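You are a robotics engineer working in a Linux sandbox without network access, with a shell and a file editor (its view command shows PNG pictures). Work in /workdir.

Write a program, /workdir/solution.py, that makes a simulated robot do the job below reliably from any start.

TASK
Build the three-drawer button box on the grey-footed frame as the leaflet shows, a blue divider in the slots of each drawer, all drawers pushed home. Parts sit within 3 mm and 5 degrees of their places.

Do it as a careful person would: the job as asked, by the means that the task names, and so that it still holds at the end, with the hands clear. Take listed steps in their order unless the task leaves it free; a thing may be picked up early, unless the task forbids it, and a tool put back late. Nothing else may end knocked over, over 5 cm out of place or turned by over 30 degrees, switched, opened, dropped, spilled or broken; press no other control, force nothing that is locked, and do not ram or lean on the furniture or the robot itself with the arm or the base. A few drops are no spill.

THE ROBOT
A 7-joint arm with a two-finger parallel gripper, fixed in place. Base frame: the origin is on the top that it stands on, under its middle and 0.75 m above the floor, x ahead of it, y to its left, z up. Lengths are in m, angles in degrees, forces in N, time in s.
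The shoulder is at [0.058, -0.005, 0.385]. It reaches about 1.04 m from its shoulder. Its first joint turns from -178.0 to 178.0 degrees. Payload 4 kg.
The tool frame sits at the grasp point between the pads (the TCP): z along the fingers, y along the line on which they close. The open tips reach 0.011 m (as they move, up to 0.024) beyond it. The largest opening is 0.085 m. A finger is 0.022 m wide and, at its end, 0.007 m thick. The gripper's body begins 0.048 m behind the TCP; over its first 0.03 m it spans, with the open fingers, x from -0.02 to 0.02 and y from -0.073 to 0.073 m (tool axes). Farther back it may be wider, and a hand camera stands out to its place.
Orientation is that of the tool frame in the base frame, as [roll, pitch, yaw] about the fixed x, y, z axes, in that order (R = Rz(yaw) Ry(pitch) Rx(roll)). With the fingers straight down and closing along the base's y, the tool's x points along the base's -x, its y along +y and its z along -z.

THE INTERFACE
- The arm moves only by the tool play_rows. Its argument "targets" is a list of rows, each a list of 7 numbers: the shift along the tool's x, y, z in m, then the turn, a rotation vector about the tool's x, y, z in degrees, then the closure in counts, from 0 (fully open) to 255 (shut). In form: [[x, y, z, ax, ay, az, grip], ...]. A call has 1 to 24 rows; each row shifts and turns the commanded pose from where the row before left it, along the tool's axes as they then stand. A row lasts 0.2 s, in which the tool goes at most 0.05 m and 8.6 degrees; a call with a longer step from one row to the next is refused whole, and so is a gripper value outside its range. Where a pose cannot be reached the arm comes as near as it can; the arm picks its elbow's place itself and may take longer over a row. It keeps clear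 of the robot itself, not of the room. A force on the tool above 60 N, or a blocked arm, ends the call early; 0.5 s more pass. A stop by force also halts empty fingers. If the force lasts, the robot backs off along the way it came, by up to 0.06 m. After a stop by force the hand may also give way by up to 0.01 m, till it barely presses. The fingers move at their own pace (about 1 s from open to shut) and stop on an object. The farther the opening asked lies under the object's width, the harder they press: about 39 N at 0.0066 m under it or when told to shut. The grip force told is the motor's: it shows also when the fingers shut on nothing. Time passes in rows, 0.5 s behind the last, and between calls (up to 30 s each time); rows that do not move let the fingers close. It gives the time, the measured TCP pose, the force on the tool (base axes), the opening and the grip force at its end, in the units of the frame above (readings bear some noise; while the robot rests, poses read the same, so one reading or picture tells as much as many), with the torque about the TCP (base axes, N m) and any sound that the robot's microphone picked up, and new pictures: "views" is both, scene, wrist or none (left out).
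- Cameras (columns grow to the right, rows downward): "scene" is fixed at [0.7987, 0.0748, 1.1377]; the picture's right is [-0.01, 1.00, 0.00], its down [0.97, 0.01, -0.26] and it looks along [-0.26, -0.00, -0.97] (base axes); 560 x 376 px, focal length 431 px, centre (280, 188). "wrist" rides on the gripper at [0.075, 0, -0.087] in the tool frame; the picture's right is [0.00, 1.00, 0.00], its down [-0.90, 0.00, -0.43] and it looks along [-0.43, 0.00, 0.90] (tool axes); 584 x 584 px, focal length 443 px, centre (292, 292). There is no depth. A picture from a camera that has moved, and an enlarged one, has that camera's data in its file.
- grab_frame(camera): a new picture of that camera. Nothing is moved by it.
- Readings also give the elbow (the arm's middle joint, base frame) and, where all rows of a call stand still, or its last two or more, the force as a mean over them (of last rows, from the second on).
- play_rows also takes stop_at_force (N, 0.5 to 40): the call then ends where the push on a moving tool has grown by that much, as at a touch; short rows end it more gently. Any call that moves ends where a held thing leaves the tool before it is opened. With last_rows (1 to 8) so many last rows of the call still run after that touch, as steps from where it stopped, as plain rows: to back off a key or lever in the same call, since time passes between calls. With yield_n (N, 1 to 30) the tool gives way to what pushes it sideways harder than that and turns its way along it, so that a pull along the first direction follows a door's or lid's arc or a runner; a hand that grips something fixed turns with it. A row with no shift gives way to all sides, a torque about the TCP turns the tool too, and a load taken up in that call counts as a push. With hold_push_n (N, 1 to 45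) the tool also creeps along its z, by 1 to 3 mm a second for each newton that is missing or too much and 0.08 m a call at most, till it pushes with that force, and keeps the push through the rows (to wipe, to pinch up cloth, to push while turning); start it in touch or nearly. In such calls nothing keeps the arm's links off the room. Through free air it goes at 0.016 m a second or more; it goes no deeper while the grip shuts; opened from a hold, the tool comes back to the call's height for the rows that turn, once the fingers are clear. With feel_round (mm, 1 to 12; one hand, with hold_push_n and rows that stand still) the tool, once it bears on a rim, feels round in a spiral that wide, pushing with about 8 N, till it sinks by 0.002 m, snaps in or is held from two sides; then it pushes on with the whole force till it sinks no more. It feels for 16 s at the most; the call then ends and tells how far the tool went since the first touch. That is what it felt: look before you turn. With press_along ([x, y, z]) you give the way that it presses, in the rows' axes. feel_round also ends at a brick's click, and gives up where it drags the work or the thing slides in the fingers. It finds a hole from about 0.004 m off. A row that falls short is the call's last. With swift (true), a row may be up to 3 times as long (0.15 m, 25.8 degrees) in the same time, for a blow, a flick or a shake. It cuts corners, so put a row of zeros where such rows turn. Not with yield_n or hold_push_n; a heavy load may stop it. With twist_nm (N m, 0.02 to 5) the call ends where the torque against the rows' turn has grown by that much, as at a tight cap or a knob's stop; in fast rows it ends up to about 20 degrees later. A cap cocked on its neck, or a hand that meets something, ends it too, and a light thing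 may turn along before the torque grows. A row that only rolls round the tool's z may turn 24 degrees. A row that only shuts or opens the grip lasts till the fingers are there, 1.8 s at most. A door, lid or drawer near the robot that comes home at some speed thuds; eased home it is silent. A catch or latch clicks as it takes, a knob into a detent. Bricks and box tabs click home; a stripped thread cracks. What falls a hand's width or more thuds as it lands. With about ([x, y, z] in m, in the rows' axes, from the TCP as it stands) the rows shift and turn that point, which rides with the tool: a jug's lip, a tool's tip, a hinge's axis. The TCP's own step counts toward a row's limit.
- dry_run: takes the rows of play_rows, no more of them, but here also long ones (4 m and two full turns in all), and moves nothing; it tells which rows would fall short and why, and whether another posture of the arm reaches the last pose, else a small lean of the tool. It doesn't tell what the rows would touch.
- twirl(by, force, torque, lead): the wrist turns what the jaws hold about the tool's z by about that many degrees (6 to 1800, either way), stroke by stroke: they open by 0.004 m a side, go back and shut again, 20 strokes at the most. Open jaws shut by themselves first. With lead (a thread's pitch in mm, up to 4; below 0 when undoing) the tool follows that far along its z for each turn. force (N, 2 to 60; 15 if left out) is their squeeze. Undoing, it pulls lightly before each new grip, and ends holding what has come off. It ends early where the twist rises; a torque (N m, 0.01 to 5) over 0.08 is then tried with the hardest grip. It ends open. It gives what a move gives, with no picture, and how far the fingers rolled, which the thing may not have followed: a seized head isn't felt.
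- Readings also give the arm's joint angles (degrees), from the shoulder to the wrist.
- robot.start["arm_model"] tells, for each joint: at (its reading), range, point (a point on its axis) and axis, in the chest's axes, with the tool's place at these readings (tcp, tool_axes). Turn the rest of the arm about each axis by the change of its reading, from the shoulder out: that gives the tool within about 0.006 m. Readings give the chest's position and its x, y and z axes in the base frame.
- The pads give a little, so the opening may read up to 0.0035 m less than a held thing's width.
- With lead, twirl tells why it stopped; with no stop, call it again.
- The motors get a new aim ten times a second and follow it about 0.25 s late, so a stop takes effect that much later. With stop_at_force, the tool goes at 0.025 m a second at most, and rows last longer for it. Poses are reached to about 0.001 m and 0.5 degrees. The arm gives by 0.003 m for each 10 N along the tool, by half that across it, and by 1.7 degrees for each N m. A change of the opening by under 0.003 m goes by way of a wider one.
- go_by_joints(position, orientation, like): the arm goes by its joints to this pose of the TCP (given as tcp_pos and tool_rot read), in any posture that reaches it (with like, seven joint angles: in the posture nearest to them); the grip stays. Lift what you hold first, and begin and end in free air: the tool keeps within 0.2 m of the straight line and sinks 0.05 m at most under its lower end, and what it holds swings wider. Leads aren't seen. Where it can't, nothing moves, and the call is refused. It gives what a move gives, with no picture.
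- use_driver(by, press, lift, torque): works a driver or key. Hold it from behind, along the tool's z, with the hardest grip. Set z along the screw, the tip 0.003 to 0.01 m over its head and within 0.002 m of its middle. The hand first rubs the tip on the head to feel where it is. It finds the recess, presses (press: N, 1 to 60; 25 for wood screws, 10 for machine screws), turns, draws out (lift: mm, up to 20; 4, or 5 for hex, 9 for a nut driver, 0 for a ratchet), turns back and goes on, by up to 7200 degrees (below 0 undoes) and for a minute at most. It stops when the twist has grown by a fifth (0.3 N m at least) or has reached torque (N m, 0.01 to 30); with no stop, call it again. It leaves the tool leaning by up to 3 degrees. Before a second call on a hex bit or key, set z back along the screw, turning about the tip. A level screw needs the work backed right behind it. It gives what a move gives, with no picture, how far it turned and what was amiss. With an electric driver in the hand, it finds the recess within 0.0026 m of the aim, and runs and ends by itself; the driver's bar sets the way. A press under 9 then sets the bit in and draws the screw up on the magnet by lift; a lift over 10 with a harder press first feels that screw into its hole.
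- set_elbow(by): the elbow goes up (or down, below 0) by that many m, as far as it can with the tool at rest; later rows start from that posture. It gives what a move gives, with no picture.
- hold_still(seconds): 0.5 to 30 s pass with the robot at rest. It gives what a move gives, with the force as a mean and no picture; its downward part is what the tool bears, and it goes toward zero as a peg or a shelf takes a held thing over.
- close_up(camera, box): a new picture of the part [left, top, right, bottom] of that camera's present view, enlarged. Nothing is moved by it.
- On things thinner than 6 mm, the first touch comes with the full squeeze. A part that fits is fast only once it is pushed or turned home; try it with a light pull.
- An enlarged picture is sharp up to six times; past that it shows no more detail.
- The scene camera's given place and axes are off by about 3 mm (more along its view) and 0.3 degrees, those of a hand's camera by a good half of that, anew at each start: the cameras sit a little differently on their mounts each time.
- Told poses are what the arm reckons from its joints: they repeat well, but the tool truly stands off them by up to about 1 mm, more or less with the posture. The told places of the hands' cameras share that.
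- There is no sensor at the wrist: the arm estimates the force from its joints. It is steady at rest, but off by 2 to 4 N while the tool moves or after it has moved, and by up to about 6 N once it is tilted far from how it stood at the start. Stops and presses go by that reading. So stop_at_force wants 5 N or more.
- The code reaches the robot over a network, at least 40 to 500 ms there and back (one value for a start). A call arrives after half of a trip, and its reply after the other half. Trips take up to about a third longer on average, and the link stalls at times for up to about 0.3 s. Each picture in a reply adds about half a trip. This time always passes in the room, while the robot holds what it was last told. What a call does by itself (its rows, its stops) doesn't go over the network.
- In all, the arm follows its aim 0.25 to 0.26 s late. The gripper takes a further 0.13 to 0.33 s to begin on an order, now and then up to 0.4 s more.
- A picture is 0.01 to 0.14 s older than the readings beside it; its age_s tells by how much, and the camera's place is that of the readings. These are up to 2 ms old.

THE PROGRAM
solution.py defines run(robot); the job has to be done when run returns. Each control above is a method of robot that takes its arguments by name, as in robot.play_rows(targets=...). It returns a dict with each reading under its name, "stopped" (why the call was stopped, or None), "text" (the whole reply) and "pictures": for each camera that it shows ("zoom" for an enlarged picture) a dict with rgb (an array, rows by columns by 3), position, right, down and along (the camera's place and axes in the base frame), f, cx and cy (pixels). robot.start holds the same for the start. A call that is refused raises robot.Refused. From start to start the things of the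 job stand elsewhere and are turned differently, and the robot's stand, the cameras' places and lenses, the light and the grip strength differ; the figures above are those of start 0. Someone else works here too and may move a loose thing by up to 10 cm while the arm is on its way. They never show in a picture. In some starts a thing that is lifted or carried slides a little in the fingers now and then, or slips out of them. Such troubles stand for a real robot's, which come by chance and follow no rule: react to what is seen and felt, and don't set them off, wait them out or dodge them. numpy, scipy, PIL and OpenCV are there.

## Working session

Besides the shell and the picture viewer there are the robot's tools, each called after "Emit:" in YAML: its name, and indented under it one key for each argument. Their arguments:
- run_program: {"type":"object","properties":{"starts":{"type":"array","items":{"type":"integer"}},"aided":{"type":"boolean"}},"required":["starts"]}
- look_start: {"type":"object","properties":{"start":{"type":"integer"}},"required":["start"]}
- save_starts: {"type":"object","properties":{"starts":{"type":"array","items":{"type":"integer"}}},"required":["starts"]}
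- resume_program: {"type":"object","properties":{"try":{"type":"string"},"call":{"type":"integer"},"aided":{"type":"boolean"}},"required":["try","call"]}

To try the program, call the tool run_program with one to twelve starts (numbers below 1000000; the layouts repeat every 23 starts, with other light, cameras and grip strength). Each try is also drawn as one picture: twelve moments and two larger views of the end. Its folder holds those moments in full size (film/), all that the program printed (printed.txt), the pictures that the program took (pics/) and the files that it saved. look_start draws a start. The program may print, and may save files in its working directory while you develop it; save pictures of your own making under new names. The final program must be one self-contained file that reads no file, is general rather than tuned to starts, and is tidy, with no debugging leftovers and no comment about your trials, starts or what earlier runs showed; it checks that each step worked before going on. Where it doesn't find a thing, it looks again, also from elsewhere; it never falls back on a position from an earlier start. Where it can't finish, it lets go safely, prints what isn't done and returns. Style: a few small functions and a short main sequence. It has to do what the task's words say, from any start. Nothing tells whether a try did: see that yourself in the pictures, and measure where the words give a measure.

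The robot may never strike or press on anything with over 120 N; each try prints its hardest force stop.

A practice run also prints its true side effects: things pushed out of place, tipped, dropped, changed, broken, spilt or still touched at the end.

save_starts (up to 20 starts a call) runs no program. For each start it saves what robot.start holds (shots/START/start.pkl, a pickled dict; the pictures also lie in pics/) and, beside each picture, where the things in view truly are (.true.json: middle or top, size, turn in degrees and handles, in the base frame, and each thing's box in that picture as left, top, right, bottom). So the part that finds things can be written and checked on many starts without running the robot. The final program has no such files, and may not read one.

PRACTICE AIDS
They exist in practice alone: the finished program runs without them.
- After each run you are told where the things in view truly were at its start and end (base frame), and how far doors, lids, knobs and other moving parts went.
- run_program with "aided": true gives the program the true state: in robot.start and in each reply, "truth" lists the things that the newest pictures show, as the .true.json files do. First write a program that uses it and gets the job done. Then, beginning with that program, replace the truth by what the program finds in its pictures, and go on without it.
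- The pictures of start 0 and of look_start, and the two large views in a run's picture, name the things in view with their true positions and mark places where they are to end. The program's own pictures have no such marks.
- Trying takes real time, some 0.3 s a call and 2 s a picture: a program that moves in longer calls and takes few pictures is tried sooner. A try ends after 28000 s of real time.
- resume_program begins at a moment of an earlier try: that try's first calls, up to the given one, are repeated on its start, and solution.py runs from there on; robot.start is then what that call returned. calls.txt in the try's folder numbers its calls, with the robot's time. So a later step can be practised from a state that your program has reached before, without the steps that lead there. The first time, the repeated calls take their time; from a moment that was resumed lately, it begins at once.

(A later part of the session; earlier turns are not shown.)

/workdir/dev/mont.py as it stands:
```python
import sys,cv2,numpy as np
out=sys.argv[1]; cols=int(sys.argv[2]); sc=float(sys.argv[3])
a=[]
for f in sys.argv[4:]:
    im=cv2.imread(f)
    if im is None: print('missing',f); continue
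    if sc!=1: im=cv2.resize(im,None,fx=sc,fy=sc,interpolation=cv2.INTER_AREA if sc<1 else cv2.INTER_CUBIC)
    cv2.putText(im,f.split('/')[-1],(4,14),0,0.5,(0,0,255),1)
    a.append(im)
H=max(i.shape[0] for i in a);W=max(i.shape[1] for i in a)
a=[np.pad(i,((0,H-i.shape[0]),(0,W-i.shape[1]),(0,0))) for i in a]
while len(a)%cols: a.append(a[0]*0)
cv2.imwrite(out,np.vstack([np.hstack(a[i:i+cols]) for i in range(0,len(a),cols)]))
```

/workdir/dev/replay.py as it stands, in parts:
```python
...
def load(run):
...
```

```bash
cd /workdir && grep -n "attempt" runs/032_start20/printed.txt | tr '\n' ';'; echo; awk '/attempt 5/{f=1} f' runs/032_start20/printed.txt | cut -c1-200 | head -130
```

```text
1:[   0.0 c0] attempt 0 drawer;38:[ 100.4 c44] attempt 1 divider;56:[ 147.4 c66] attempt 2 frame;75:[ 197.6 c93] attempt 3 drawer;93:[ 259.5 c121] attempt 4 divider;104:[ 293.5 c137] attempt 4 divider;128:[ 361.7 c171] attempt 5 frame;138:[ 379.4 c180] attempt 5 frame;156:[ 435.8 c204] attempt 5 frame;177:[ 498.7 c233] attempt 5 frame;195:[ 546.2 c259] attempt 6 drawer;214:[ 609.1 c288] attempt 7 divider;219:[ 634.3 c294] attempt 7 divider;233:[ 676.5 c312] attempt 7 divider;243:[ 709.6 c325] attempt 7 divider;263:[ 756.7 c346] attempt 7 divider;278:[ 792.0 c363] attempt 8 tray;
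[ 361.7 c171] attempt 5 frame
[ 361.7 c171] fetch frame [222.9 143.4  -1. ] yaw 95.19 tilt -0.19,-0.09 at [58.  -3.6 42. ] down [-0.3 -0.  -1. ] roll 0 w 3 dip 0 cost 4.7 joints [ 33.9  28.8 -19.1 129.1   5.9  10.1  24.3]
[ 367.3 c173]    elbow [20.1, 31.4, -22.2, 129.1, -11.0, 18.4, 86.2]
[ 371.1 c175]    elbow [14.9, 32.1, -21.4, 126.6, -4.5, 30.1, 119.9]
[ 374.9 c177]    elbow [16.8, 31.5, -16.4, 126.3, 3.0, 36.9, 150.8]
[ 377.5 c179]    v41 sight frame share 0.51 n 338 d [ 10.7 -21.7   0.6] [-0.01, -0.08, -2.87] [243.5 156.   -0.4] yaw 92.32 tilt -0.10,-0.11
[ 377.5 c179]    v41 free frame share 0.58 surplus 6 mid [261.9 156.7  29.4] up [-0.05, 0.07, 1.0]
[ 377.5 c179]    v41 fallen frame share 0.64 surplus 24 blue 0.00 mid [260.4 156.7  28.8] low -0.3 up [0.0, -0.0, 1.0]
Step 6: the frame is not where it was
[ 377.5 c179] recover put_back False w 17.9
[ 379.4 c180] attempt 5 frame
[ 379.4 c180] survey {'frame': 1}
[ 384.3 c184]    v43 identify frame share 0.99 surplus 134 blue 0.00 n 249 [291.9 158.1  -0.5] yaw 92.53 tilt 0.03,0.17
[ 384.3 c184]    v43 identify frame share 0.99 surplus 134 blue 0.00 n 249 [291.9 158.1  -0.5] yaw 92.53 tilt 0.03,0.17
[ 384.3 c184] fetch frame [291.9 158.1   0. ] yaw 92.53 tilt 0.00,0.00 at [58.  0. 40.] down [-0.  0. -1.] roll 0 w 3 dip 0 cost 2.0 joints [ 11.7  17.3 -22.  119.5  -0.2  57.7 151.9]
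[ 393.4 c187]    v44 sight frame share 0.96 n 332 d [ 0.5  0.2 -0.5] [0.17, -0.32, 0.05] [291.7 158.6  -0.5] yaw 92.58 tilt 0.32,0.17
[ 393.4 c187]    fetch error frame 1.2 [ 0.5  0.2 -0.5] [ 0.2 -0.3  0.1]
[ 399.1 c189]    ease 47 left [-0.1  0.4  0.4] [-0.   0.1  0. ] F [0.7, 1.0, 1.1]
[ 401.8 c191]    v45 fetch frame share 0.69 n 114 d [ 0.  -0.5 -0. ] [0.43, 0.0, 0.07] [291.9 157.2   0.3] yaw 92.63 tilt -0.23,0.07
[ 401.8 c191]    v45 fetch frame share 0.92 n 120 d [-0.7 -0.   0.5] [-0.1, -0.14, 0.09] [292.5 157.2  -0.3] yaw 92.54 tilt -0.13,-0.07
[ 403.8 c192] insert frame pull 0 misses 0 w 3.9 joints [ 41.3  44.9  -1.8 132.   17.8   3.  122.3]
[ 414.0 c197]    v46 in_hand frame TOO FAR
Step 6: the frame has moved in the fingers
[ 414.0 c197] recover put_back True w 3.9
[ 415.7 c198] set_down w 3.9
[ 434.3 c203]    STOP stopped in row 24: the force on the tool changed by as much  [2.0, 1.4, 1.5] [0.2903, 0.218, 0.0449] [42.1, 47.6, -0.9, 131.1, 9.5, 1.4, 130.5]
[ 434.3 c203]    ease 190 left [-0.9 -1.8 -5.6] [-0.1 -0.3  0.2] F [2.0, 1.4, 1.5]
[ 434.3 c203] let_go [291.7 158.6  -0.5] yaw 92.58 tilt 0.32,0.17 joints [ 42.1  47.6  -0.9 131.1   9.5   1.4 130.5] ideal [ 43.4  47.6   0.  130.3   0.    2.1 139.3]
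[ 435.8 c204] attempt 5 frame
[ 435.8 c204] fetch frame [291.7 158.6  -0.5] yaw 92.58 tilt 0.32,0.17 at [58.  0. 40.] down [-0.  0. -1.] roll 0 w 3 dip 0 cost 2.0 joints [ 43.1  47.6  -0.1 131.8   9.3   0.2 130.2]
[ 441.2 c207]    v47 sight frame share 0.99 n 323 d [ 1.6 -1.1  0.1] [-0.06, -0.25, 0.05] [292.7 160.2  -0.4] yaw 92.62 tilt 0.57,0.11
[ 441.2 c207]    fetch error frame 2.0 [ 1.6 -1.1  0.1] [-0.1 -0.3  0. ]
[ 447.9 c210]    ease 48 left [0.2 0.1 0.4] [ 0.1  0.1 -0.4] F [1.8, 3.8, 2.4]
[ 450.7 c212]    v48 fetch frame share 0.86 n 115 d [0.  0.1 0. ] [-0.09, -0.0, 0.09] [292.2 160.2  -0.2] yaw 92.11 tilt 0.59,0.11
[ 450.7 c212]    v48 fetch frame share 0.98 n 114 d [ 0.  -0.1  0.8] [0.4, -0.1, -0.02] [292.3 159.8  -0.6] yaw 92.13 tilt 0.19,0.01
[ 452.6 c213] insert frame pull 0 misses 0 w 3.9 joints [ 41.5  44.9  -1.5 132.   11.4   2.6 128.3]
[ 462.9 c218]    v49 in_hand frame share 0.72 n 113 d [ 0.  -0.  -0.6] [0.1, 0.55, 0.25] SLID 
[ 462.9 c218]    v49 sight frame share 1.00 n 160 d [ 0.4 -0.6 -0.3] [-0.43, 0.03, -0.11] [241.9 375.8  57.2] yaw -10.22 tilt -0.10,0.04
[ 468.0 c221]    v50 in_hand frame share 0.78 n 113 d [ 0. -0.  0.] [0.14, 0.0, 0.01]  
[ 468.0 c221]    v50 refresh frame share 0.52 n 69 d [-0.6  0.3  0. ] [0.02, -0.01, -1.01] [241.3 376.2  57.2] yaw -11.23 tilt -0.09,0.06
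[ 474.9 c225]    STOP stopped in row 6: the force on the tool changed by as much a [2.5, 3.0, 1.1] [0.2989, 0.3654, 0.154] [70.8, 38.2, 20.5, 107.9, -20.4, 37.5, 42.1]
[ 474.9 c225]    ease 14 left [ 0.1  0.1 -8.1] [-0.1 -0.5 -0. ] F [2.5, 3.0, 1.1]
[ 476.0 c226]    v51 in_hand frame TOO FAR
Step 6: the frame has moved in the fingers
[ 476.0 c226] recover put_back True w 3.9
[ 478.2 c227] set_down w 3.9
[ 497.1 c232]    STOP stopped in row 24: the force on the tool changed by as much  [2.0, 2.7, 1.2] [0.2925, 0.2165, 0.0456] [41.7, 47.5, -0.7, 131.8, 3.7, 0.1, 136.7]
[ 497.1 c232]    ease 189 left [-2.4  1.1 -6.6] [-0.2 -0.4 -0.3] F [2.0, 2.7, 1.2]
[ 497.1 c232] let_go [292.7 160.2  -0.4] yaw 92.62 tilt 0.57,0.11 joints [ 41.7  47.5  -0.7 131.8   3.7   0.1 136.7] ideal [ 42.9  47.5   0.  130.9   0.    0.9 139.7]
[ 498.7 c233] attempt 5 frame
[ 498.7 c233] fetch frame [292.7 160.2  -0.4] yaw 92.62 tilt 0.57,0.11 at [58.  0. 40.] down [-0.  0. -1.] roll 0 w 3 dip 0 cost 2.0 joints [ 41.7  47.5  -0.7 132.3   4.   -0.9 137. ]
[ 504.1 c236]    v52 sight frame share 0.97 n 314 d [-0.6 -2.3 -0.1] [0.02, -0.12, 0.36] [295.1 159.7  -0.5] yaw 92.99 tilt 0.69,0.12
[ 504.1 c236]    fetch error frame 3.0 [-0.6 -2.3 -0.1] [ 0.  -0.1  0.4]
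[ 510.8 c239]    ease 47 left [-0.2 -0.6  0. ] [ 0.2 -0.3  0.1] F [1.7, 2.3, 2.1]
[ 513.6 c241]    v53 fetch frame share 0.92 n 117 d [0.  0.2 0. ] [0.01, 0.0, 0.09] [295.1 160.4  -0.1] yaw 93.00 tilt 0.59,0.12
[ 513.6 c241]    v53 fetch frame share 0.98 n 114 d [ 0.1 -0.   0.6] [0.36, 0.02, -0.08] [295.  160.1  -0.3] yaw 93.09 tilt 0.23,0.13
[ 515.6 c242] insert frame pull 0 misses 1 w 3.9 joints [ 40.4  44.8  -2.  131.4   6.8   3.5 134.5]
[ 525.9 c247]    v54 in_hand frame share 0.90 n 114 d [ 0.  -0.2  0. ] [-0.62, -0.0, 0.02]  
[ 525.9 c247]    v54 sight frame share 0.89 n 196 d [ 0.7 -0.9  0.1] [-0.01, -0.01, 0.04] [242.4 374.8  57.3] yaw -10.18 tilt -0.08,0.03
[ 530.8 c250]    v55 in_hand frame share 0.96 n 114 d [0.  0.  0.4] [-0.05, -0.22, -0.06] SLID 
[ 530.8 c250]    v55 refresh frame share 0.86 n 69 d [-0.2  0.1  0. ] [0.02, -0.01, 0.1] [242.2 374.9  57.3] yaw -10.08 tilt -0.07,0.05
[ 538.0 c254]    ease 14 left [ 0.4 -0.4 -0.9] [-0.   0.1  0.1] F [2.9, 3.5, 1.7]
[ 539.1 c255]    v56 in_hand frame share 0.89 n 114 d [-0. -0. -0.] [-0.03, 0.0, -0.02]  
[ 539.1 c255]    insert error frame 0.7 [-0.4  0.  -0.1] [-0.1 -0.   0.1]
[ 539.1 c255] let_go [242.  374.9 107.2] yaw -10.05 tilt -0.06,-0.09 joints [ 72.6  39.2  24.2 108.7 -26.2  37.4  47.8] ideal [ 56.5  38.2   0.  106.9   0.   34.7  23.4]
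[ 546.2 c259]    v57 sight frame share 0.89 n 336 d [0.3 0.4 0. ] [0.1, 0.02, -0.13] [242.3 375.2 107.2] yaw -10.18 tilt -0.08,0.01
[ 546.2 c259]    in_place error frame 0.5 [-0.2  0.4 -0.1] [-0. -0.  0.]
[ 546.2 c259] attempt 6 drawer
[ 546.2 c259] fetch drawer [425. 723.   0.] yaw -56.04 tilt -0.00,0.00 at [-24.1 -56.5  50.7] down [-0.4  0.6 -0.7] roll 0 w 3 dip 0 cost 7.0 joints [ 84.1  27.2  30.4 106.7 -18.2  50.6  35.2]
[ 551.9 c261]    elbow [66.3, 53.8, 18.3, 61.8, -20.4, 81.8, -15.0]
[ 559.9 c265]    v58 sight drawer share 0.94 n 416 d [ 1.1 -0.8 -0.6] [-0.14, 0.08, 0.05] [424.9 721.7  -0.6] yaw -55.99 tilt -0.08,-0.14
[ 559.9 c265]    fetch error drawer 1.5 [ 1.1 -0.8 -0.6] [-0.1  0.1  0. ]
[ 566.5 c268]    ease 36 left [ 0.8 -0.3  0.4] [-0.  -0.1  0.1] F [1.7, -1.6, 4.2]
[ 569.3 c270]    v59 fetch drawer share 0.94 n 149 d [ 0. -0.  0.] [0.05, 0.0, 0.1] [424.8 721.4  -1. ] yaw -55.99 tilt -0.58,-0.24
[ 569.3 c270]    v59 fetch drawer share 0.98 n 150 d [-0.7  0.   0.8] [0.07, 0.48, -0.04] [424.5 722.   -0.8] yaw -56.02 tilt -0.11,-0.16
[ 571.4 c271] insert drawer pull 30 misses 0 w 2.8 joints [ 52.5  80.2   5.4  42.3 -60.4  58.7 -74.1]
[ 579.9 c275]    v60 in_hand drawer share 0.99 n 145 d [ 0.  -0.1  0. ] [-0.34, -0.0, 0.11]  
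[ 579.9 c275]    v60 sight frame share 0.92 n 102 d [-0.6 -0.4  0.1] [-0.12, -0.11, 0.07] [241.7 375.  107.3] yaw -10.11 tilt 0.03,-0.10
[ 585.2 c278]    v61 in_hand drawer share 0.98 n 145 d [ 0. -0. -0.] [-0.02, -0.0, 0.02]  
[ 601.0 c283]    ease 64 left [ 0.4  0.6 -2.1] [ 0.2 -0.3 -0. ] F [1.4, -1.3, 5.4]
[ 602.1 c284]    v62 in_hand drawer share 0.86 n 105 d [-0.5  0.   1.7] [0.38, 0.17, -0.13] SLID 
[ 602.1 c284]    insert error drawer 1.9 [-1.2  0.2  0.5] [ 0.2 -0.4 -0. ]
[ 602.1 c284] let_go [240.3 374.5 111.9] yaw -10.16 tilt 0.46,0.07 joints [ 40.2  49.    3.6 103.7 -37.2  67.3 -19.8] ideal [ 38.4  49.4   0.  102.7   0.   61.7 -48.4]
[ 609.1 c288]    v63 sight drawer share 0.91 n 318 d [ 2.1 -0.2 -0.6] [-0.28, 0.27, 0.38] [242.4 373.9 111.3] yaw -9.77 tilt 0.19,-0.22
[ 609.1 c288]    v63 refresh frame share 0.96 n 113 d [-0.7  0.2 -0.3] [-0.05, -0.05, -0.05] [241.  375.3 107. ] yaw -10.16 tilt 0.08,-0.15
[ 609.1 c288]    in_place error drawer 1.9 [ 1.4 -0.2  0.2] [-0.1 -0.   0.3]
[ 609.1 c288] attempt 7 divider
No divider can be taken as things lie
[ 609.1 c288] drag [231.5 567.5   2.4] up [-1.  0.  0.] along -4
[ 632.6 c293]    STOP stopped in row 15: the force on the tool changed by as much  [3.7, 0.0, 1.5] [0.2666, 0.565, 0.0269] [67.1, 65.4, -5.4, 70.6, 6.8, 44.2, 15.7]
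[ 632.6 c293]    ease 196 left [ -0.1   0.2 -18.9] [-0.1 -0.2 -0.1] F [3.7, 0.0, 1.5]
[ 634.3 c294] attempt 7 divider
[ 634.3 c294] survey {'divider': 1}
[ 639.2 c298]    v65 identify divider share 0.23 surplus -51 blue 0.11 n 199 [234.7 566.9   5.9] yaw -94.83 tilt -0.00,0.00
[ 639.2 c298]    v65 free divider share 0.92 surplus 94 mid [217.4 540.5   1.8] up [-1.0, -0.01, -0.01]
[ 639.2 c298]    v65 fallen divider share 0.91 surplus 92 blue 0.97 mid [217.3 540.5   1.8] low 0.2 up [-1.0, -0.0, -0.0]
[ 639.2 c298] fetch divider [218.9 559.5   1.8] yaw 117.26 tilt -57.30,-0.07 at [-20.3   0.   19. ] down [-0.  0. -1.] roll 0 w 38 dip 0 cost 16.2 joints [66.7 48.6 -6.8 78.6  6.5 53.4 14.7] DETOUR to
[ 656.0 c303]    v66 sight divider share 0.95 n 220 d [ 0.3 -0.2  0.4] [0.01, -0.1, -0.08] [218.7 559.    1.6] yaw 170.51 tilt -57.30,-0.15
[ 656.0 c303]    v66 free divider share 0.95 surplus 111 mid [216.9 539.9   0.4] up [-1.0, -0.02, 0.04]
[ 656.0 c303]    v66 fallen divider share 0.95 surplus 110 blue 0.97 mid [217.1 540.1   1.7] low 0.1 up [-1.0, -0.0, 0.0]
[ 656.0 c303]    fetch error divider 0.5 [ 0.2 -0.1  0.4] [ 0.  -0.2 -0. ]
[ 663.6 c306]    ease 39 left [ 0.4 -0.1 -2.3] [0.  0.  0.1] F [2.5, -0.6, 6.2]
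[ 669.2 c309] set_down w 38.0
[ 674.5 c311]    ease 46 left [-0.3  0.2 -3.6] [-0.1 -0.1 -0. ] F [1.9, -0.4, 7.3]
[ 674.5 c311] let_go [218.8 558.7   1.7] yaw -157.09 tilt -57.30,-0.19 joints [ 80.4  62.3  12.4  81.  -17.9  38.7 -65.1] ideal [ 73.7  62.5   0.   79.3   0.   38.2 -78.4]
[ 676.5 c312] attempt 7 divider
[ 676.5 c312] fetch divider [218.8 558.7   1.7] yaw -157.09 tilt -57.30,-0.19 at [-20.3   0.   19. ] down [-0. -0. -1.] roll 0 w 38 dip 0 cost 16.4 joints [ 80.4  62.3  12.4  81.  -17.9  38.8 -65.1] D
[ 686.9 c315]    v67 sight divider share 0.96 n 164 d [-0.3  0.1  0.5] [-0.04, 0.01, 0.16] [218.9 558.2   2. ] yaw -110.26 tilt -57.30,-0.03
[ 686.9 c315]    v67 free divider share 0.96 surplus 84 mid [217.4 539.3   2.3] up [-1.0, 0.0, 0.0]
[ 686.9 c315]    v67 fallen divider share 0.96 surplus 84 blue 0.97 mid [217.3 539.2   2.1] low 0.5 up [-1.0, 0.0, 0.0]
[ 686.9 c315]    fetch error divider 0.8 [-0.4  0.2  0.5] [-0.   0.1  0.3]
[ 692.1 c317]    ease 27 left [-0.2 -0.  -2.3] [-0.   0.1 -0. ] F [1.3, 0.2, 4.7]
[ 697.7 c320] set_down w 38.0
[ 707.9 c324]    ease 46 left [-0.6 -0.6 -1.2] [-0.1  0.1  0. ] F [3.1, 1.1, 3.8]
[ 707.9 c324] let_go [266.5 644.8  22. ] yaw 124.08 tilt -57.30,0.10 joints [67.8 75.1 -8.6 42.8  9.2 62.7 15.6] ideal [70.6 75.6  0.  40.6  0.  63.8 19.3]
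[ 709.6 c325] attempt 7 divider
[ 709.6 c325] fetch divider [266.5 644.8  22. ] yaw 124.08 tilt -57.30,0.10 at [ 0.  13.  55.3] down [-0.6  0.5 -0.6] roll 0 w 3 dip 16 cost 12.4 joints [67.8 75.1 -8.6 42.8  9.2 62.6 15.6]
[ 716.4 c328]    v68 sight divider share 0.98 n 199 d [2.2 0.1 0.7] [0.04, -0.17, -0.08] [267.3 644.9  19.8] yaw 7.95 tilt -57.30,0.01
[ 716.4 c328]    v68 free divider share 0.98 surplus 105 mid [286.3 644.9  19.8] up [-1.0, -0.0, 0.0]
[ 716.4 c328]    v68 fallen divider share 0.98 surplus 105 blue 0.96 mid [286.3 644.9  19.8] low 18.2 up [-1.0, -0.0, 0.0]
[ 716.4 c328]    fetch error divider 2.5 [2.2 0.1 0.7] [-0.  -0.2 -0.2]
[ 721.7 c330]    elbow [47.5, 83.5, -2.4, 42.2, -54.2, 70.0, 56.4]
[ 727.3 c332]    ease 20 left [ 0.6 -0.   0.5] [-0.1  0.2 -0.1] F [5.2, 0.6, 2.2]
[ 730.9 c334] insert divider pull 0 misses 0 w 2.8 joints [ 48.6  80.2  -2.6  48.2 -55.4  67.4  58.2]
[ 738.3 c337]    v69 in_hand divider share 0.77 n 155 d [ 0. -0.  0.] [-0.14, 0.0, -0.08]  [258.5   nan   nan]
[ 738.3 c337]    v69 sight frame share 0.97 n 193 d [1.8 0.1 0.4] [-0.06, 0.01, 0.03] [242.8 375.1 107.5] yaw -10.13 tilt 0.06,-0.21
[ 738.3 c337]    v69 refresh drawer share 0.97 n 302 d [ 0.7 -0.  -0. ] [0.04, 0.02, 0.08] [243.3 374.  111.5] yaw -10.05 tilt 0.05,-0.17
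[ 743.6 c340]    v70 in_hand divider share 0.79 n 148 d [ 0. -0.  0.] [-0.06, 0.0, 0.01]  [257.5   nan 266. ]
[ 743.6 c340]    v70 refresh drawer share 0.94 n 191 d [-0.3 -0.   0. ] [0.01, -0.01, 0.04] [243.  374.  111.5] yaw -10.00 tilt 0.06,-0.16
[ 753.1 c344]    STOP stopped in row 19: the force on the tool changed by as much  [2.6, 0.8, 5.1] [0.246, 0.3879, 0.1888] [22.2, 36.7, -45.5, 134.4, -50.7, -16.7, 77.6]
```

View /workdir/runs/032_start20/film.png

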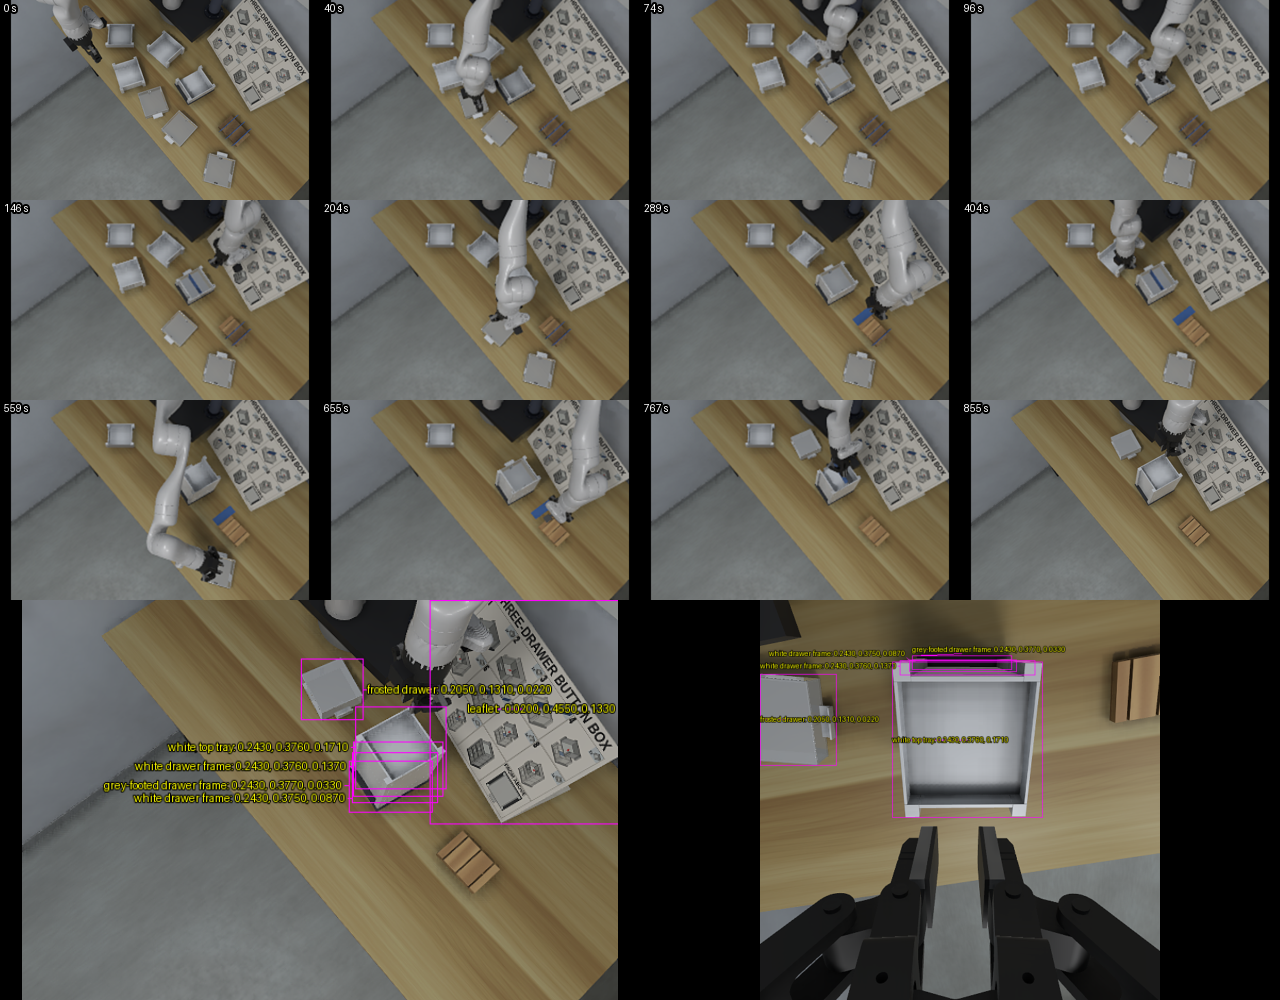

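```bash
cd /workdir && awk '/743.6 c340/{f=1} f' runs/032_start20/printed.txt | cut -c1-220 | head -26; python3 dev/mont.py /tmp/m125.png 3 0.55 runs/032_start20/v0{70,71,72,73,74,75}.jpg
```

```text
[ 743.6 c340]    v70 in_hand divider share 0.79 n 148 d [ 0. -0.  0.] [-0.06, 0.0, 0.01]  [257.5   nan 266. ]
[ 743.6 c340]    v70 refresh drawer share 0.94 n 191 d [-0.3 -0.   0. ] [0.01, -0.01, 0.04] [243.  374.  111.5] yaw -10.00 tilt 0.06,-0.16
[ 753.1 c344]    STOP stopped in row 19: the force on the tool changed by as much  [2.6, 0.8, 5.1] [0.246, 0.3879, 0.1888] [22.2, 36.7, -45.5, 134.4, -50.7, -16.7, 77.6]
[ 753.1 c344]    ease 46 left [ -0.6  -0.2 -20.8] [-0.2 -0.  -0. ] F [2.6, 0.8, 5.1]
[ 754.2 c345]    v71 in_hand divider share 0.67 n 151 d [0. 0. 0.] [0.07, 0.0, 0.08]  [257.5   nan 284. ]
[ 754.2 c345]    insert error divider 20.1 [ 0.3  1.1 19.9] [0.1 0.3 0. ]
Step 8: the divider did not go home
[ 754.2 c345] recover put_back False w 2.8
[ 756.7 c346] attempt 7 divider
[ 756.7 c346] insert divider pull 0 misses 1 w 2.8 joints [ 33.1  22.  -28.3 132.  -58.5   1.4  81.2]
[ 761.5 c349]    v72 in_hand divider share 0.69 n 157 d [ 0. -0.  0.] [-0.04, 0.0, -0.0]  [258.5   nan 287. ]
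[ 761.5 c349]    v72 sight frame share 0.97 n 193 d [-0.7 -0.   0.1] [0.03, 0.04, 0.0] [242.1 375.2 107.6] yaw -10.13 tilt 0.02,-0.18
[ 761.5 c349]    v72 refresh drawer share 0.48 n 251 d [-2.2  0.5  0.1] [0.0, 0.02, 0.5] [239.9 375.1 111.7] yaw -9.63 tilt 0.00,-0.18
[ 766.7 c352]    v73 in_hand divider share 0.73 n 157 d [0. 0. 0.] [-0.01, 0.0, 0.0]  [258.5   nan   nan]
[ 766.7 c352]    v73 refresh drawer share 0.63 n 145 d [-2.9  3.  -0. ] [-0.06, 0.0, 0.07] [239.6 377.7 111.6] yaw -10.05 tilt 0.02,-0.24
[ 778.5 c357]    ease 46 left [ 0.1 -0.2 -1.4] [-0.  -0.1  0.3] F [2.4, -0.1, 9.7]
[ 779.6 c358]    v74 in_hand divider share 0.74 n 123 d [-0.  0.  0.] [-0.04, -0.0, -0.02]  [257.5   nan 290. ]
[ 779.6 c358]    insert error divider 1.3 [0.2 1.2 0.4] [ 0.1 -0.2  0.3]
[ 779.6 c358] let_go [242.3 375.3 115. ] yaw -9.81 tilt 0.20,-0.03 joints [ 23.4  40.9 -45.3 135.5 -44.1 -21.5  72.4] ideal [ 56.4  31.4   0.  135.6   0.  -14.6  23.9]
[ 789.4 c361]    elbow [6.7, 24.2, -36.8, 140.5, 65.1, -5.9, -24.0]
[ 792.0 c363]    v75 sight divider share 0.86 n 170 d [ 0.7  2.6 -0.4] [0.03, -0.01, 0.09] [243.5 377.8 114.7] yaw -9.71 tilt 0.21,-0.00
[ 792.0 c363]    v75 refresh drawer share 0.44 n 355 d [-0.2 -1.9  0.1] [0.01, 0.0, 1.23] [241.4 372.4 111.7] yaw -8.89 tilt 0.02,-0.17
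[ 792.0 c363]    in_place error divider 1.1 [ 0.5 -0.7 -0.1] [0.  0.1 0.3]
[ 792.0 c363] attempt 8 tray
[ 792.0 c363] fetch tray [337.3 -67.3   0. ] yaw -40.81 tilt -0.00,0.00 at [ 0.  58.5 32. ] down [-0. -0. -1.] roll 0 w 3 dip 0 cost 1.6 joints [ 15.7  24.7 -25.3 141.6  59.4 -11.3 -17.4]
[ 802.1 c367]    v76 sight tray share 0.95 n 311 d [ 3.2  1.4 -0.2] [-0.09, -0.06, 0.18] [340.6 -68.3  -0.2] yaw -40.63 tilt 0.06,-0.09
```

View /tmp/m125.png

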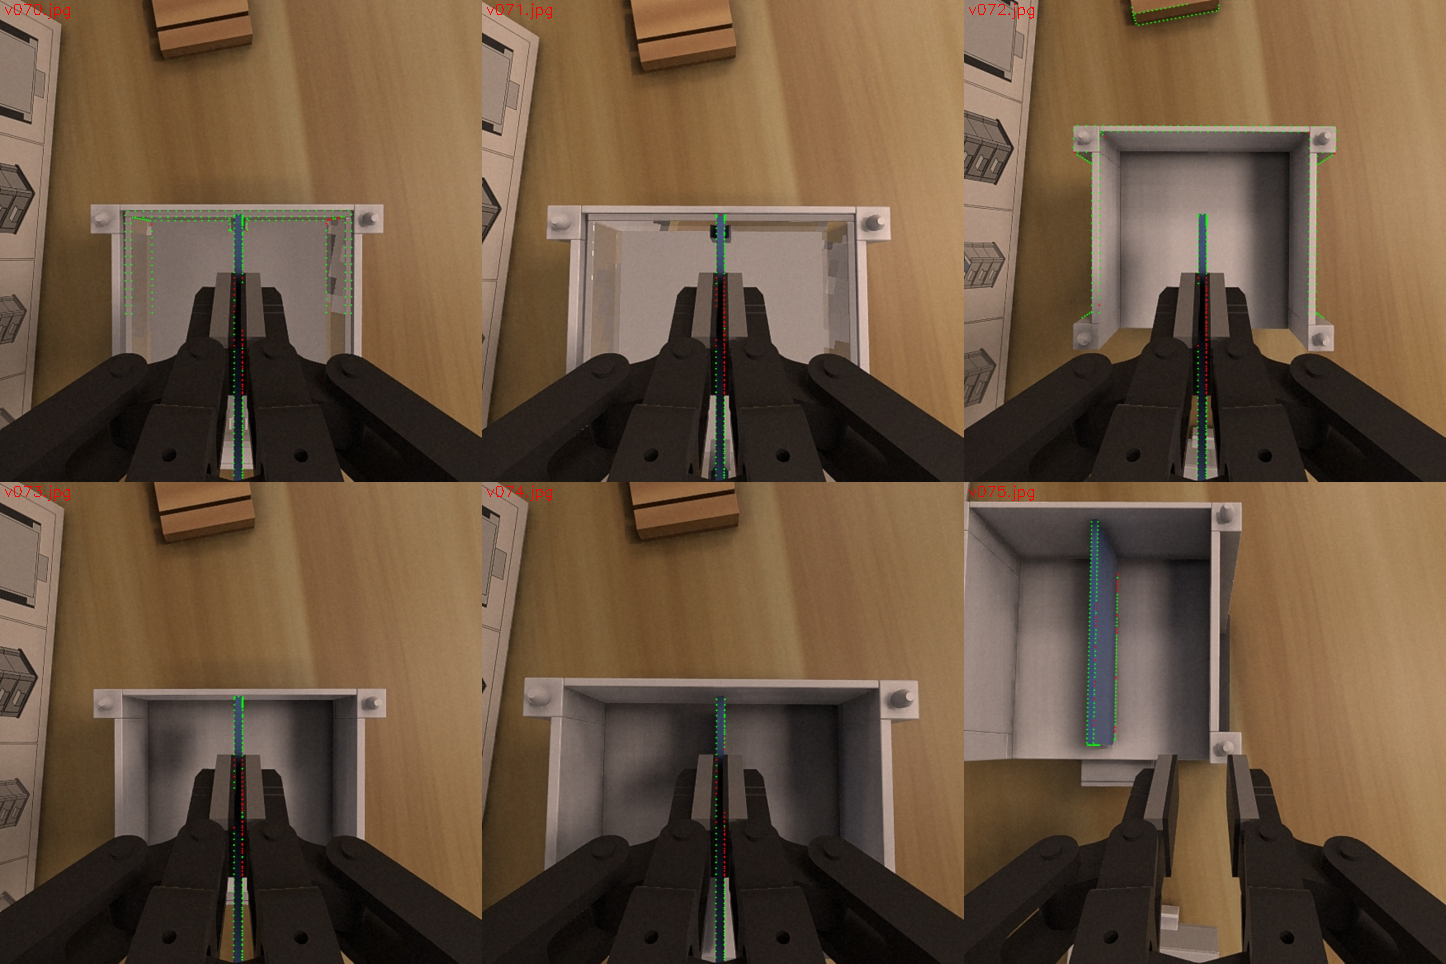

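```bash
cd /workdir && python3 - <<'EOF'
import pickle, numpy as np
start,log=pickle.load(open('runs/032_start20/log.pkl','rb'))
np.set_printoptions(suppress=True,precision=1,linewidth=200)
for i in range(340,351):
    name,kw,r=log[i]
    t=np.array(kw.get('targets',[[0]*7]))
    print(i+1,name,len(t),t.sum(0)[:6]*[1000,1000,1000,1,1,1],r.get('clock'),r.get('tcp_pos'),r.get('tool_rot'),r.get('force'),r.get('ft_torque'),r.get('joint angles'))
    if i in (343,345,346,347): print(r['text'][:900])
EOF
ls runs/032_start20/film
```

```text
341 play_rows 3 [-0.8 -0.7  4.3 -0.   0.1 -0.2] 745.5 [0.2455, 0.3883, 0.2139] [-179.7, -24.6, 79.7] [0.7, -0.5, 4.9] [-0.49, 0.15, 0.33] [53.3, 22.9, -5.6, 129.4, -54.6, 8.5, 74.7]
342 play_rows 3 [ 0.6 -0.   0.6 -0.   0.1 -0.2] 747.0 [0.2454, 0.39, 0.2139] [-179.7, -24.6, 79.7] [1.0, -0.5, 3.9] [-0.33, 0.12, 0.34] [53.7, 22.9, -5.3, 129.2, -54.5, 8.6, 74.4]
343 play_rows 3 [-0.9  0.4 -0.1 -0.   0.1 -0.2] 748.5 [0.2453, 0.389, 0.2137] [179.7, -24.7, 80.3] [0.4, -0.1, 4.1] [-0.46, 0.12, 0.11] [53.0, 22.9, -6.3, 129.6, -54.8, 7.7, 75.2]
344 play_rows 24 [-21.7   0.4  37.5   0.3   5.    0.3] 753.1 [0.246, 0.3879, 0.1888] [-179.6, -29.7, 79.9] [2.6, 0.8, 5.1] [-0.64, 0.36, 0.38] [22.2, 36.7, -45.5, 134.4, -50.7, -16.7, 77.6]
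clock: 753.1
tcp_pos: [0.246, 0.3879, 0.1888]
tool_rot: [-179.6, -29.7, 79.9]
force: [2.6, 0.8, 5.1]
ft_torque: [-0.64, 0.36, 0.38]
gripper_width: 0.0028
grasp_force: 26.7
joint angles: [22.2, 36.7, -45.5, 134.4, -50.7, -16.7, 77.6]
elbow: [0.2921, 0.0869, 0.7249]
joints allow a turn about the tool's z of: [290.0, -220.0]
chest position: [-0.0, 0.0, 0.3848]
chest axes: [[1.0, 0.0, 0.0], [0.0, 1.0, 0.0], [0.0, 0.0, 1.0]]
stopped in row 19: the force on the tool changed by as much as was asked; the commanded pose now lies on the row's line, as far along as the tool got
345 play_rows 1 [0. 0. 0. 0. 0. 0.] 754.2 [0.246, 0.3879, 0.1889] [-179.6, -29.8, 79.9] [2.9, 0.5, 5.1] [-0.61, 0.38, 0.36] [22.2, 36.7, -45.5, 134.4, -50.7, -16.6, 77.6]
346 play_rows 6 [ 23.4  -0.3 -40.9  -0.    0.    0. ] 756.7 [0.2459, 0.3884, 0.2365] [-179.6, -29.8, 79.9] [2.3, 1.9, 2.9] [-0.72, 0.33, 0.26] [33.1, 22.0, -28.3, 132.0, -58.5, 1.4, 81.2]
clock: 756.7
tcp_pos: [0.2459, 0.3884, 0.2365]
tool_rot: [-179.6, -29.8, 79.9]
force: [2.3, 1.9, 2.9]
ft_torque: [-0.72, 0.33, 0.26]
gripper_width: 0.0028
grasp_force: 26.4
joint angles: [33.1, 22.0, -28.3, 132.0, -58.5, 1.4, 81.2]
elbow: [0.193, 0.079, 0.7759]
joints allow a turn about the tool's z of: [280.0, -230.0]
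chest position: [-0.0, 0.0, 0.3848]
chest axes: [[1.0, 0.0, 0.0], [0.0, 1.0, 0.0], [0.0, 0.0, 1.0]]
347 play_rows 5 [-33.3  -0.5 -31.2  -0.3  -5.1  -0.1] 758.9 [0.2381, 0.3441, 0.2479] [179.9, -24.4, 80.2] [2.6, 1.9, 2.3] [-0.68, 0.39, 0.29] [52.0, 13.5, -2.6, 133.7, -42.8, 14.2, 65.7]
clock: 758.9
tcp_pos: [0.2381, 0.3441, 0.2479]
tool_rot: [179.9, -24.4, 80.2]
force: [2.6, 1.9, 2.3]
ft_torque: [-0.68, 0.39, 0.29]
gripper_width: 0.0028
grasp_force: 26.9
joint angles: [52.0, 13.5, -2.6, 133.7, -42.8, 14.2, 65.7]
elbow: [0.1238, 0.0741, 0.7939]
joints allow a turn about the tool's z of: [130.0, -230.0]
chest position: [-0.0, 0.0, 0.3848]
chest axes: [[1.0, 0.0, 0.0], [0.0, 1.0, 0.0], [0.0, 0.0, 1.0]]
348 play_rows 3 [-3.3 -0.4  8.7  0.1  0.3  0.1] 760.5 [0.2369, 0.3453, 0.2386] [-179.7, -24.7, 80.0] [3.7, 1.6, 2.8] [-0.46, 0.53, 0.41] [49.9, 15.3, -5.0, 134.5, -49.9, 12.3, 73.1]
clock: 760.5
tcp_pos: [0.2369, 0.3453, 0.2386]
tool_rot: [-179.7, -24.7, 80.0]
force: [3.7, 1.6, 2.8]
mean force: [3.48, 1.59, 2.83]
ft_torque: [-0.46, 0.53, 0.41]
gripper_width: 0.0028
grasp_force: 26.7
joint angles: [49.9, 15.3, -5.0, 134.5, -49.9, 12.3, 73.1]
elbow: [0.135, 0.081, 0.7911]
joints allow a turn about the tool's z of: [140.0, -230.0]
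chest position: [-0.0, 0.0, 0.3848]
chest axes: [[1.0, 0.0, 0.0], [0.0, 1.0, 0.0], [0.0, 0.0, 1.0]]
349 play_rows 1 [0. 0. 0. 0. 0. 0.] 761.5 [0.2369, 0.3454, 0.2387] [-179.7, -24.7, 80.0] [3.9, 1.3, 2.7] [-0.42, 0.56, 0.44] [49.9, 15.3, -5.0, 134.5, -49.9, 12.3, 73.0]
350 play_rows 5 [41.4  0.1 16.5 -0.2 -0.   0.1] 764.1 [0.2452, 0.3889, 0.241] [179.7, -24.9, 79.9] [2.3, 1.8, 2.4] [-0.61, 0.31, 0.22] [59.2, 18.4, 1.4, 128.2, -43.1, 13.6, 62.2]
351 play_rows 3 [-9.6 -0.7 21.2  0.4 -0.2  0. ] 765.6 [0.2452, 0.3891, 0.2179] [-179.5, -24.7, 79.6] [2.4, 3.4, 3.7] [-0.9, 0.31, 0.14] [51.8, 22.4, -7.4, 129.1, -48.6, 8.6, 68.6]
00_0s.png
01_40s.png
02_74s.png
03_96s.png
04_146s.png
05_204s.png
06_289s.png
07_404s.png
08_559s.png
09_655s.png
10_767s.png
11_855s.png
```

```bash
cd /workdir && grep -h "TEXT" runs/0[23]*/printed.txt | grep -i "thud\|sound\|heard" | cut -c1-200 | head; python3 - <<'EOF'
import pickle, numpy as np, glob
start,log=pickle.load(open('runs/032_start20/log.pkl','rb'))
keys=set()
for n,kw,r in log:
    if isinstance(r,dict): keys|=set(r)
print(keys)
EOF
grep -l "has come out" runs/*/printed.txt; python3 dev/mont.py /tmp/m126.png 2 1.3 runs/032_start20/film/{09_655s,10_767s}.png
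```

```text
[ 509.4 c245]    TEXT ['heard: thud']
[ 161.6 c84]    TEXT ['heard: thud']
[ 425.8 c245]    TEXT ['heard: thud']
[ 733.4 c270]    TEXT ['heard: thud']
[ 361.3 c206]    TEXT ['heard: thud']
[ 273.9 c128]    TEXT ['heard: thud']
[ 394.7 c211]    TEXT ['heard: thud']
[ 392.5 c218]    TEXT ['heard: thud']
[ 372.6 c208]    TEXT ['heard: thud']
[ 400.1 c225]    TEXT ['heard: thud']
{'4.27 times; it has an f, cx and cy of its own', 'pictures', '1.27 times; it has an f, cx and cy of its own', 'grasp_force', 'out of reach, approached as far as the arm can', 'clock', 'chest position', '2.09 times; it has an f, cx and cy of its own', 'tcp_pos', 'tool_rot', '3.76 times; it has an f, cx and cy of its own', '1.87 times; it has an f, cx and cy of its own', 'stopped in row 24', 'force', 'stopped in row 7', 'gripper_width', '3.62 times; it has an f, cx and cy of its own', 'chest axes', '4.09 times; it has an f, cx and cy of its own', 'stopped in row 6', 'stopped in row 19', 'mean force', 'heard', 'elbow', '3.92 times; it has an f, cx and cy of its own', '3.84 times; it has an f, cx and cy of its own', 'joint angles', "joints allow a turn about the tool's z of", 'text', 'stopped', 'stopped in row 15', '3.69 times; it has an f, cx and cy of its own', 'ft_torque'}
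```

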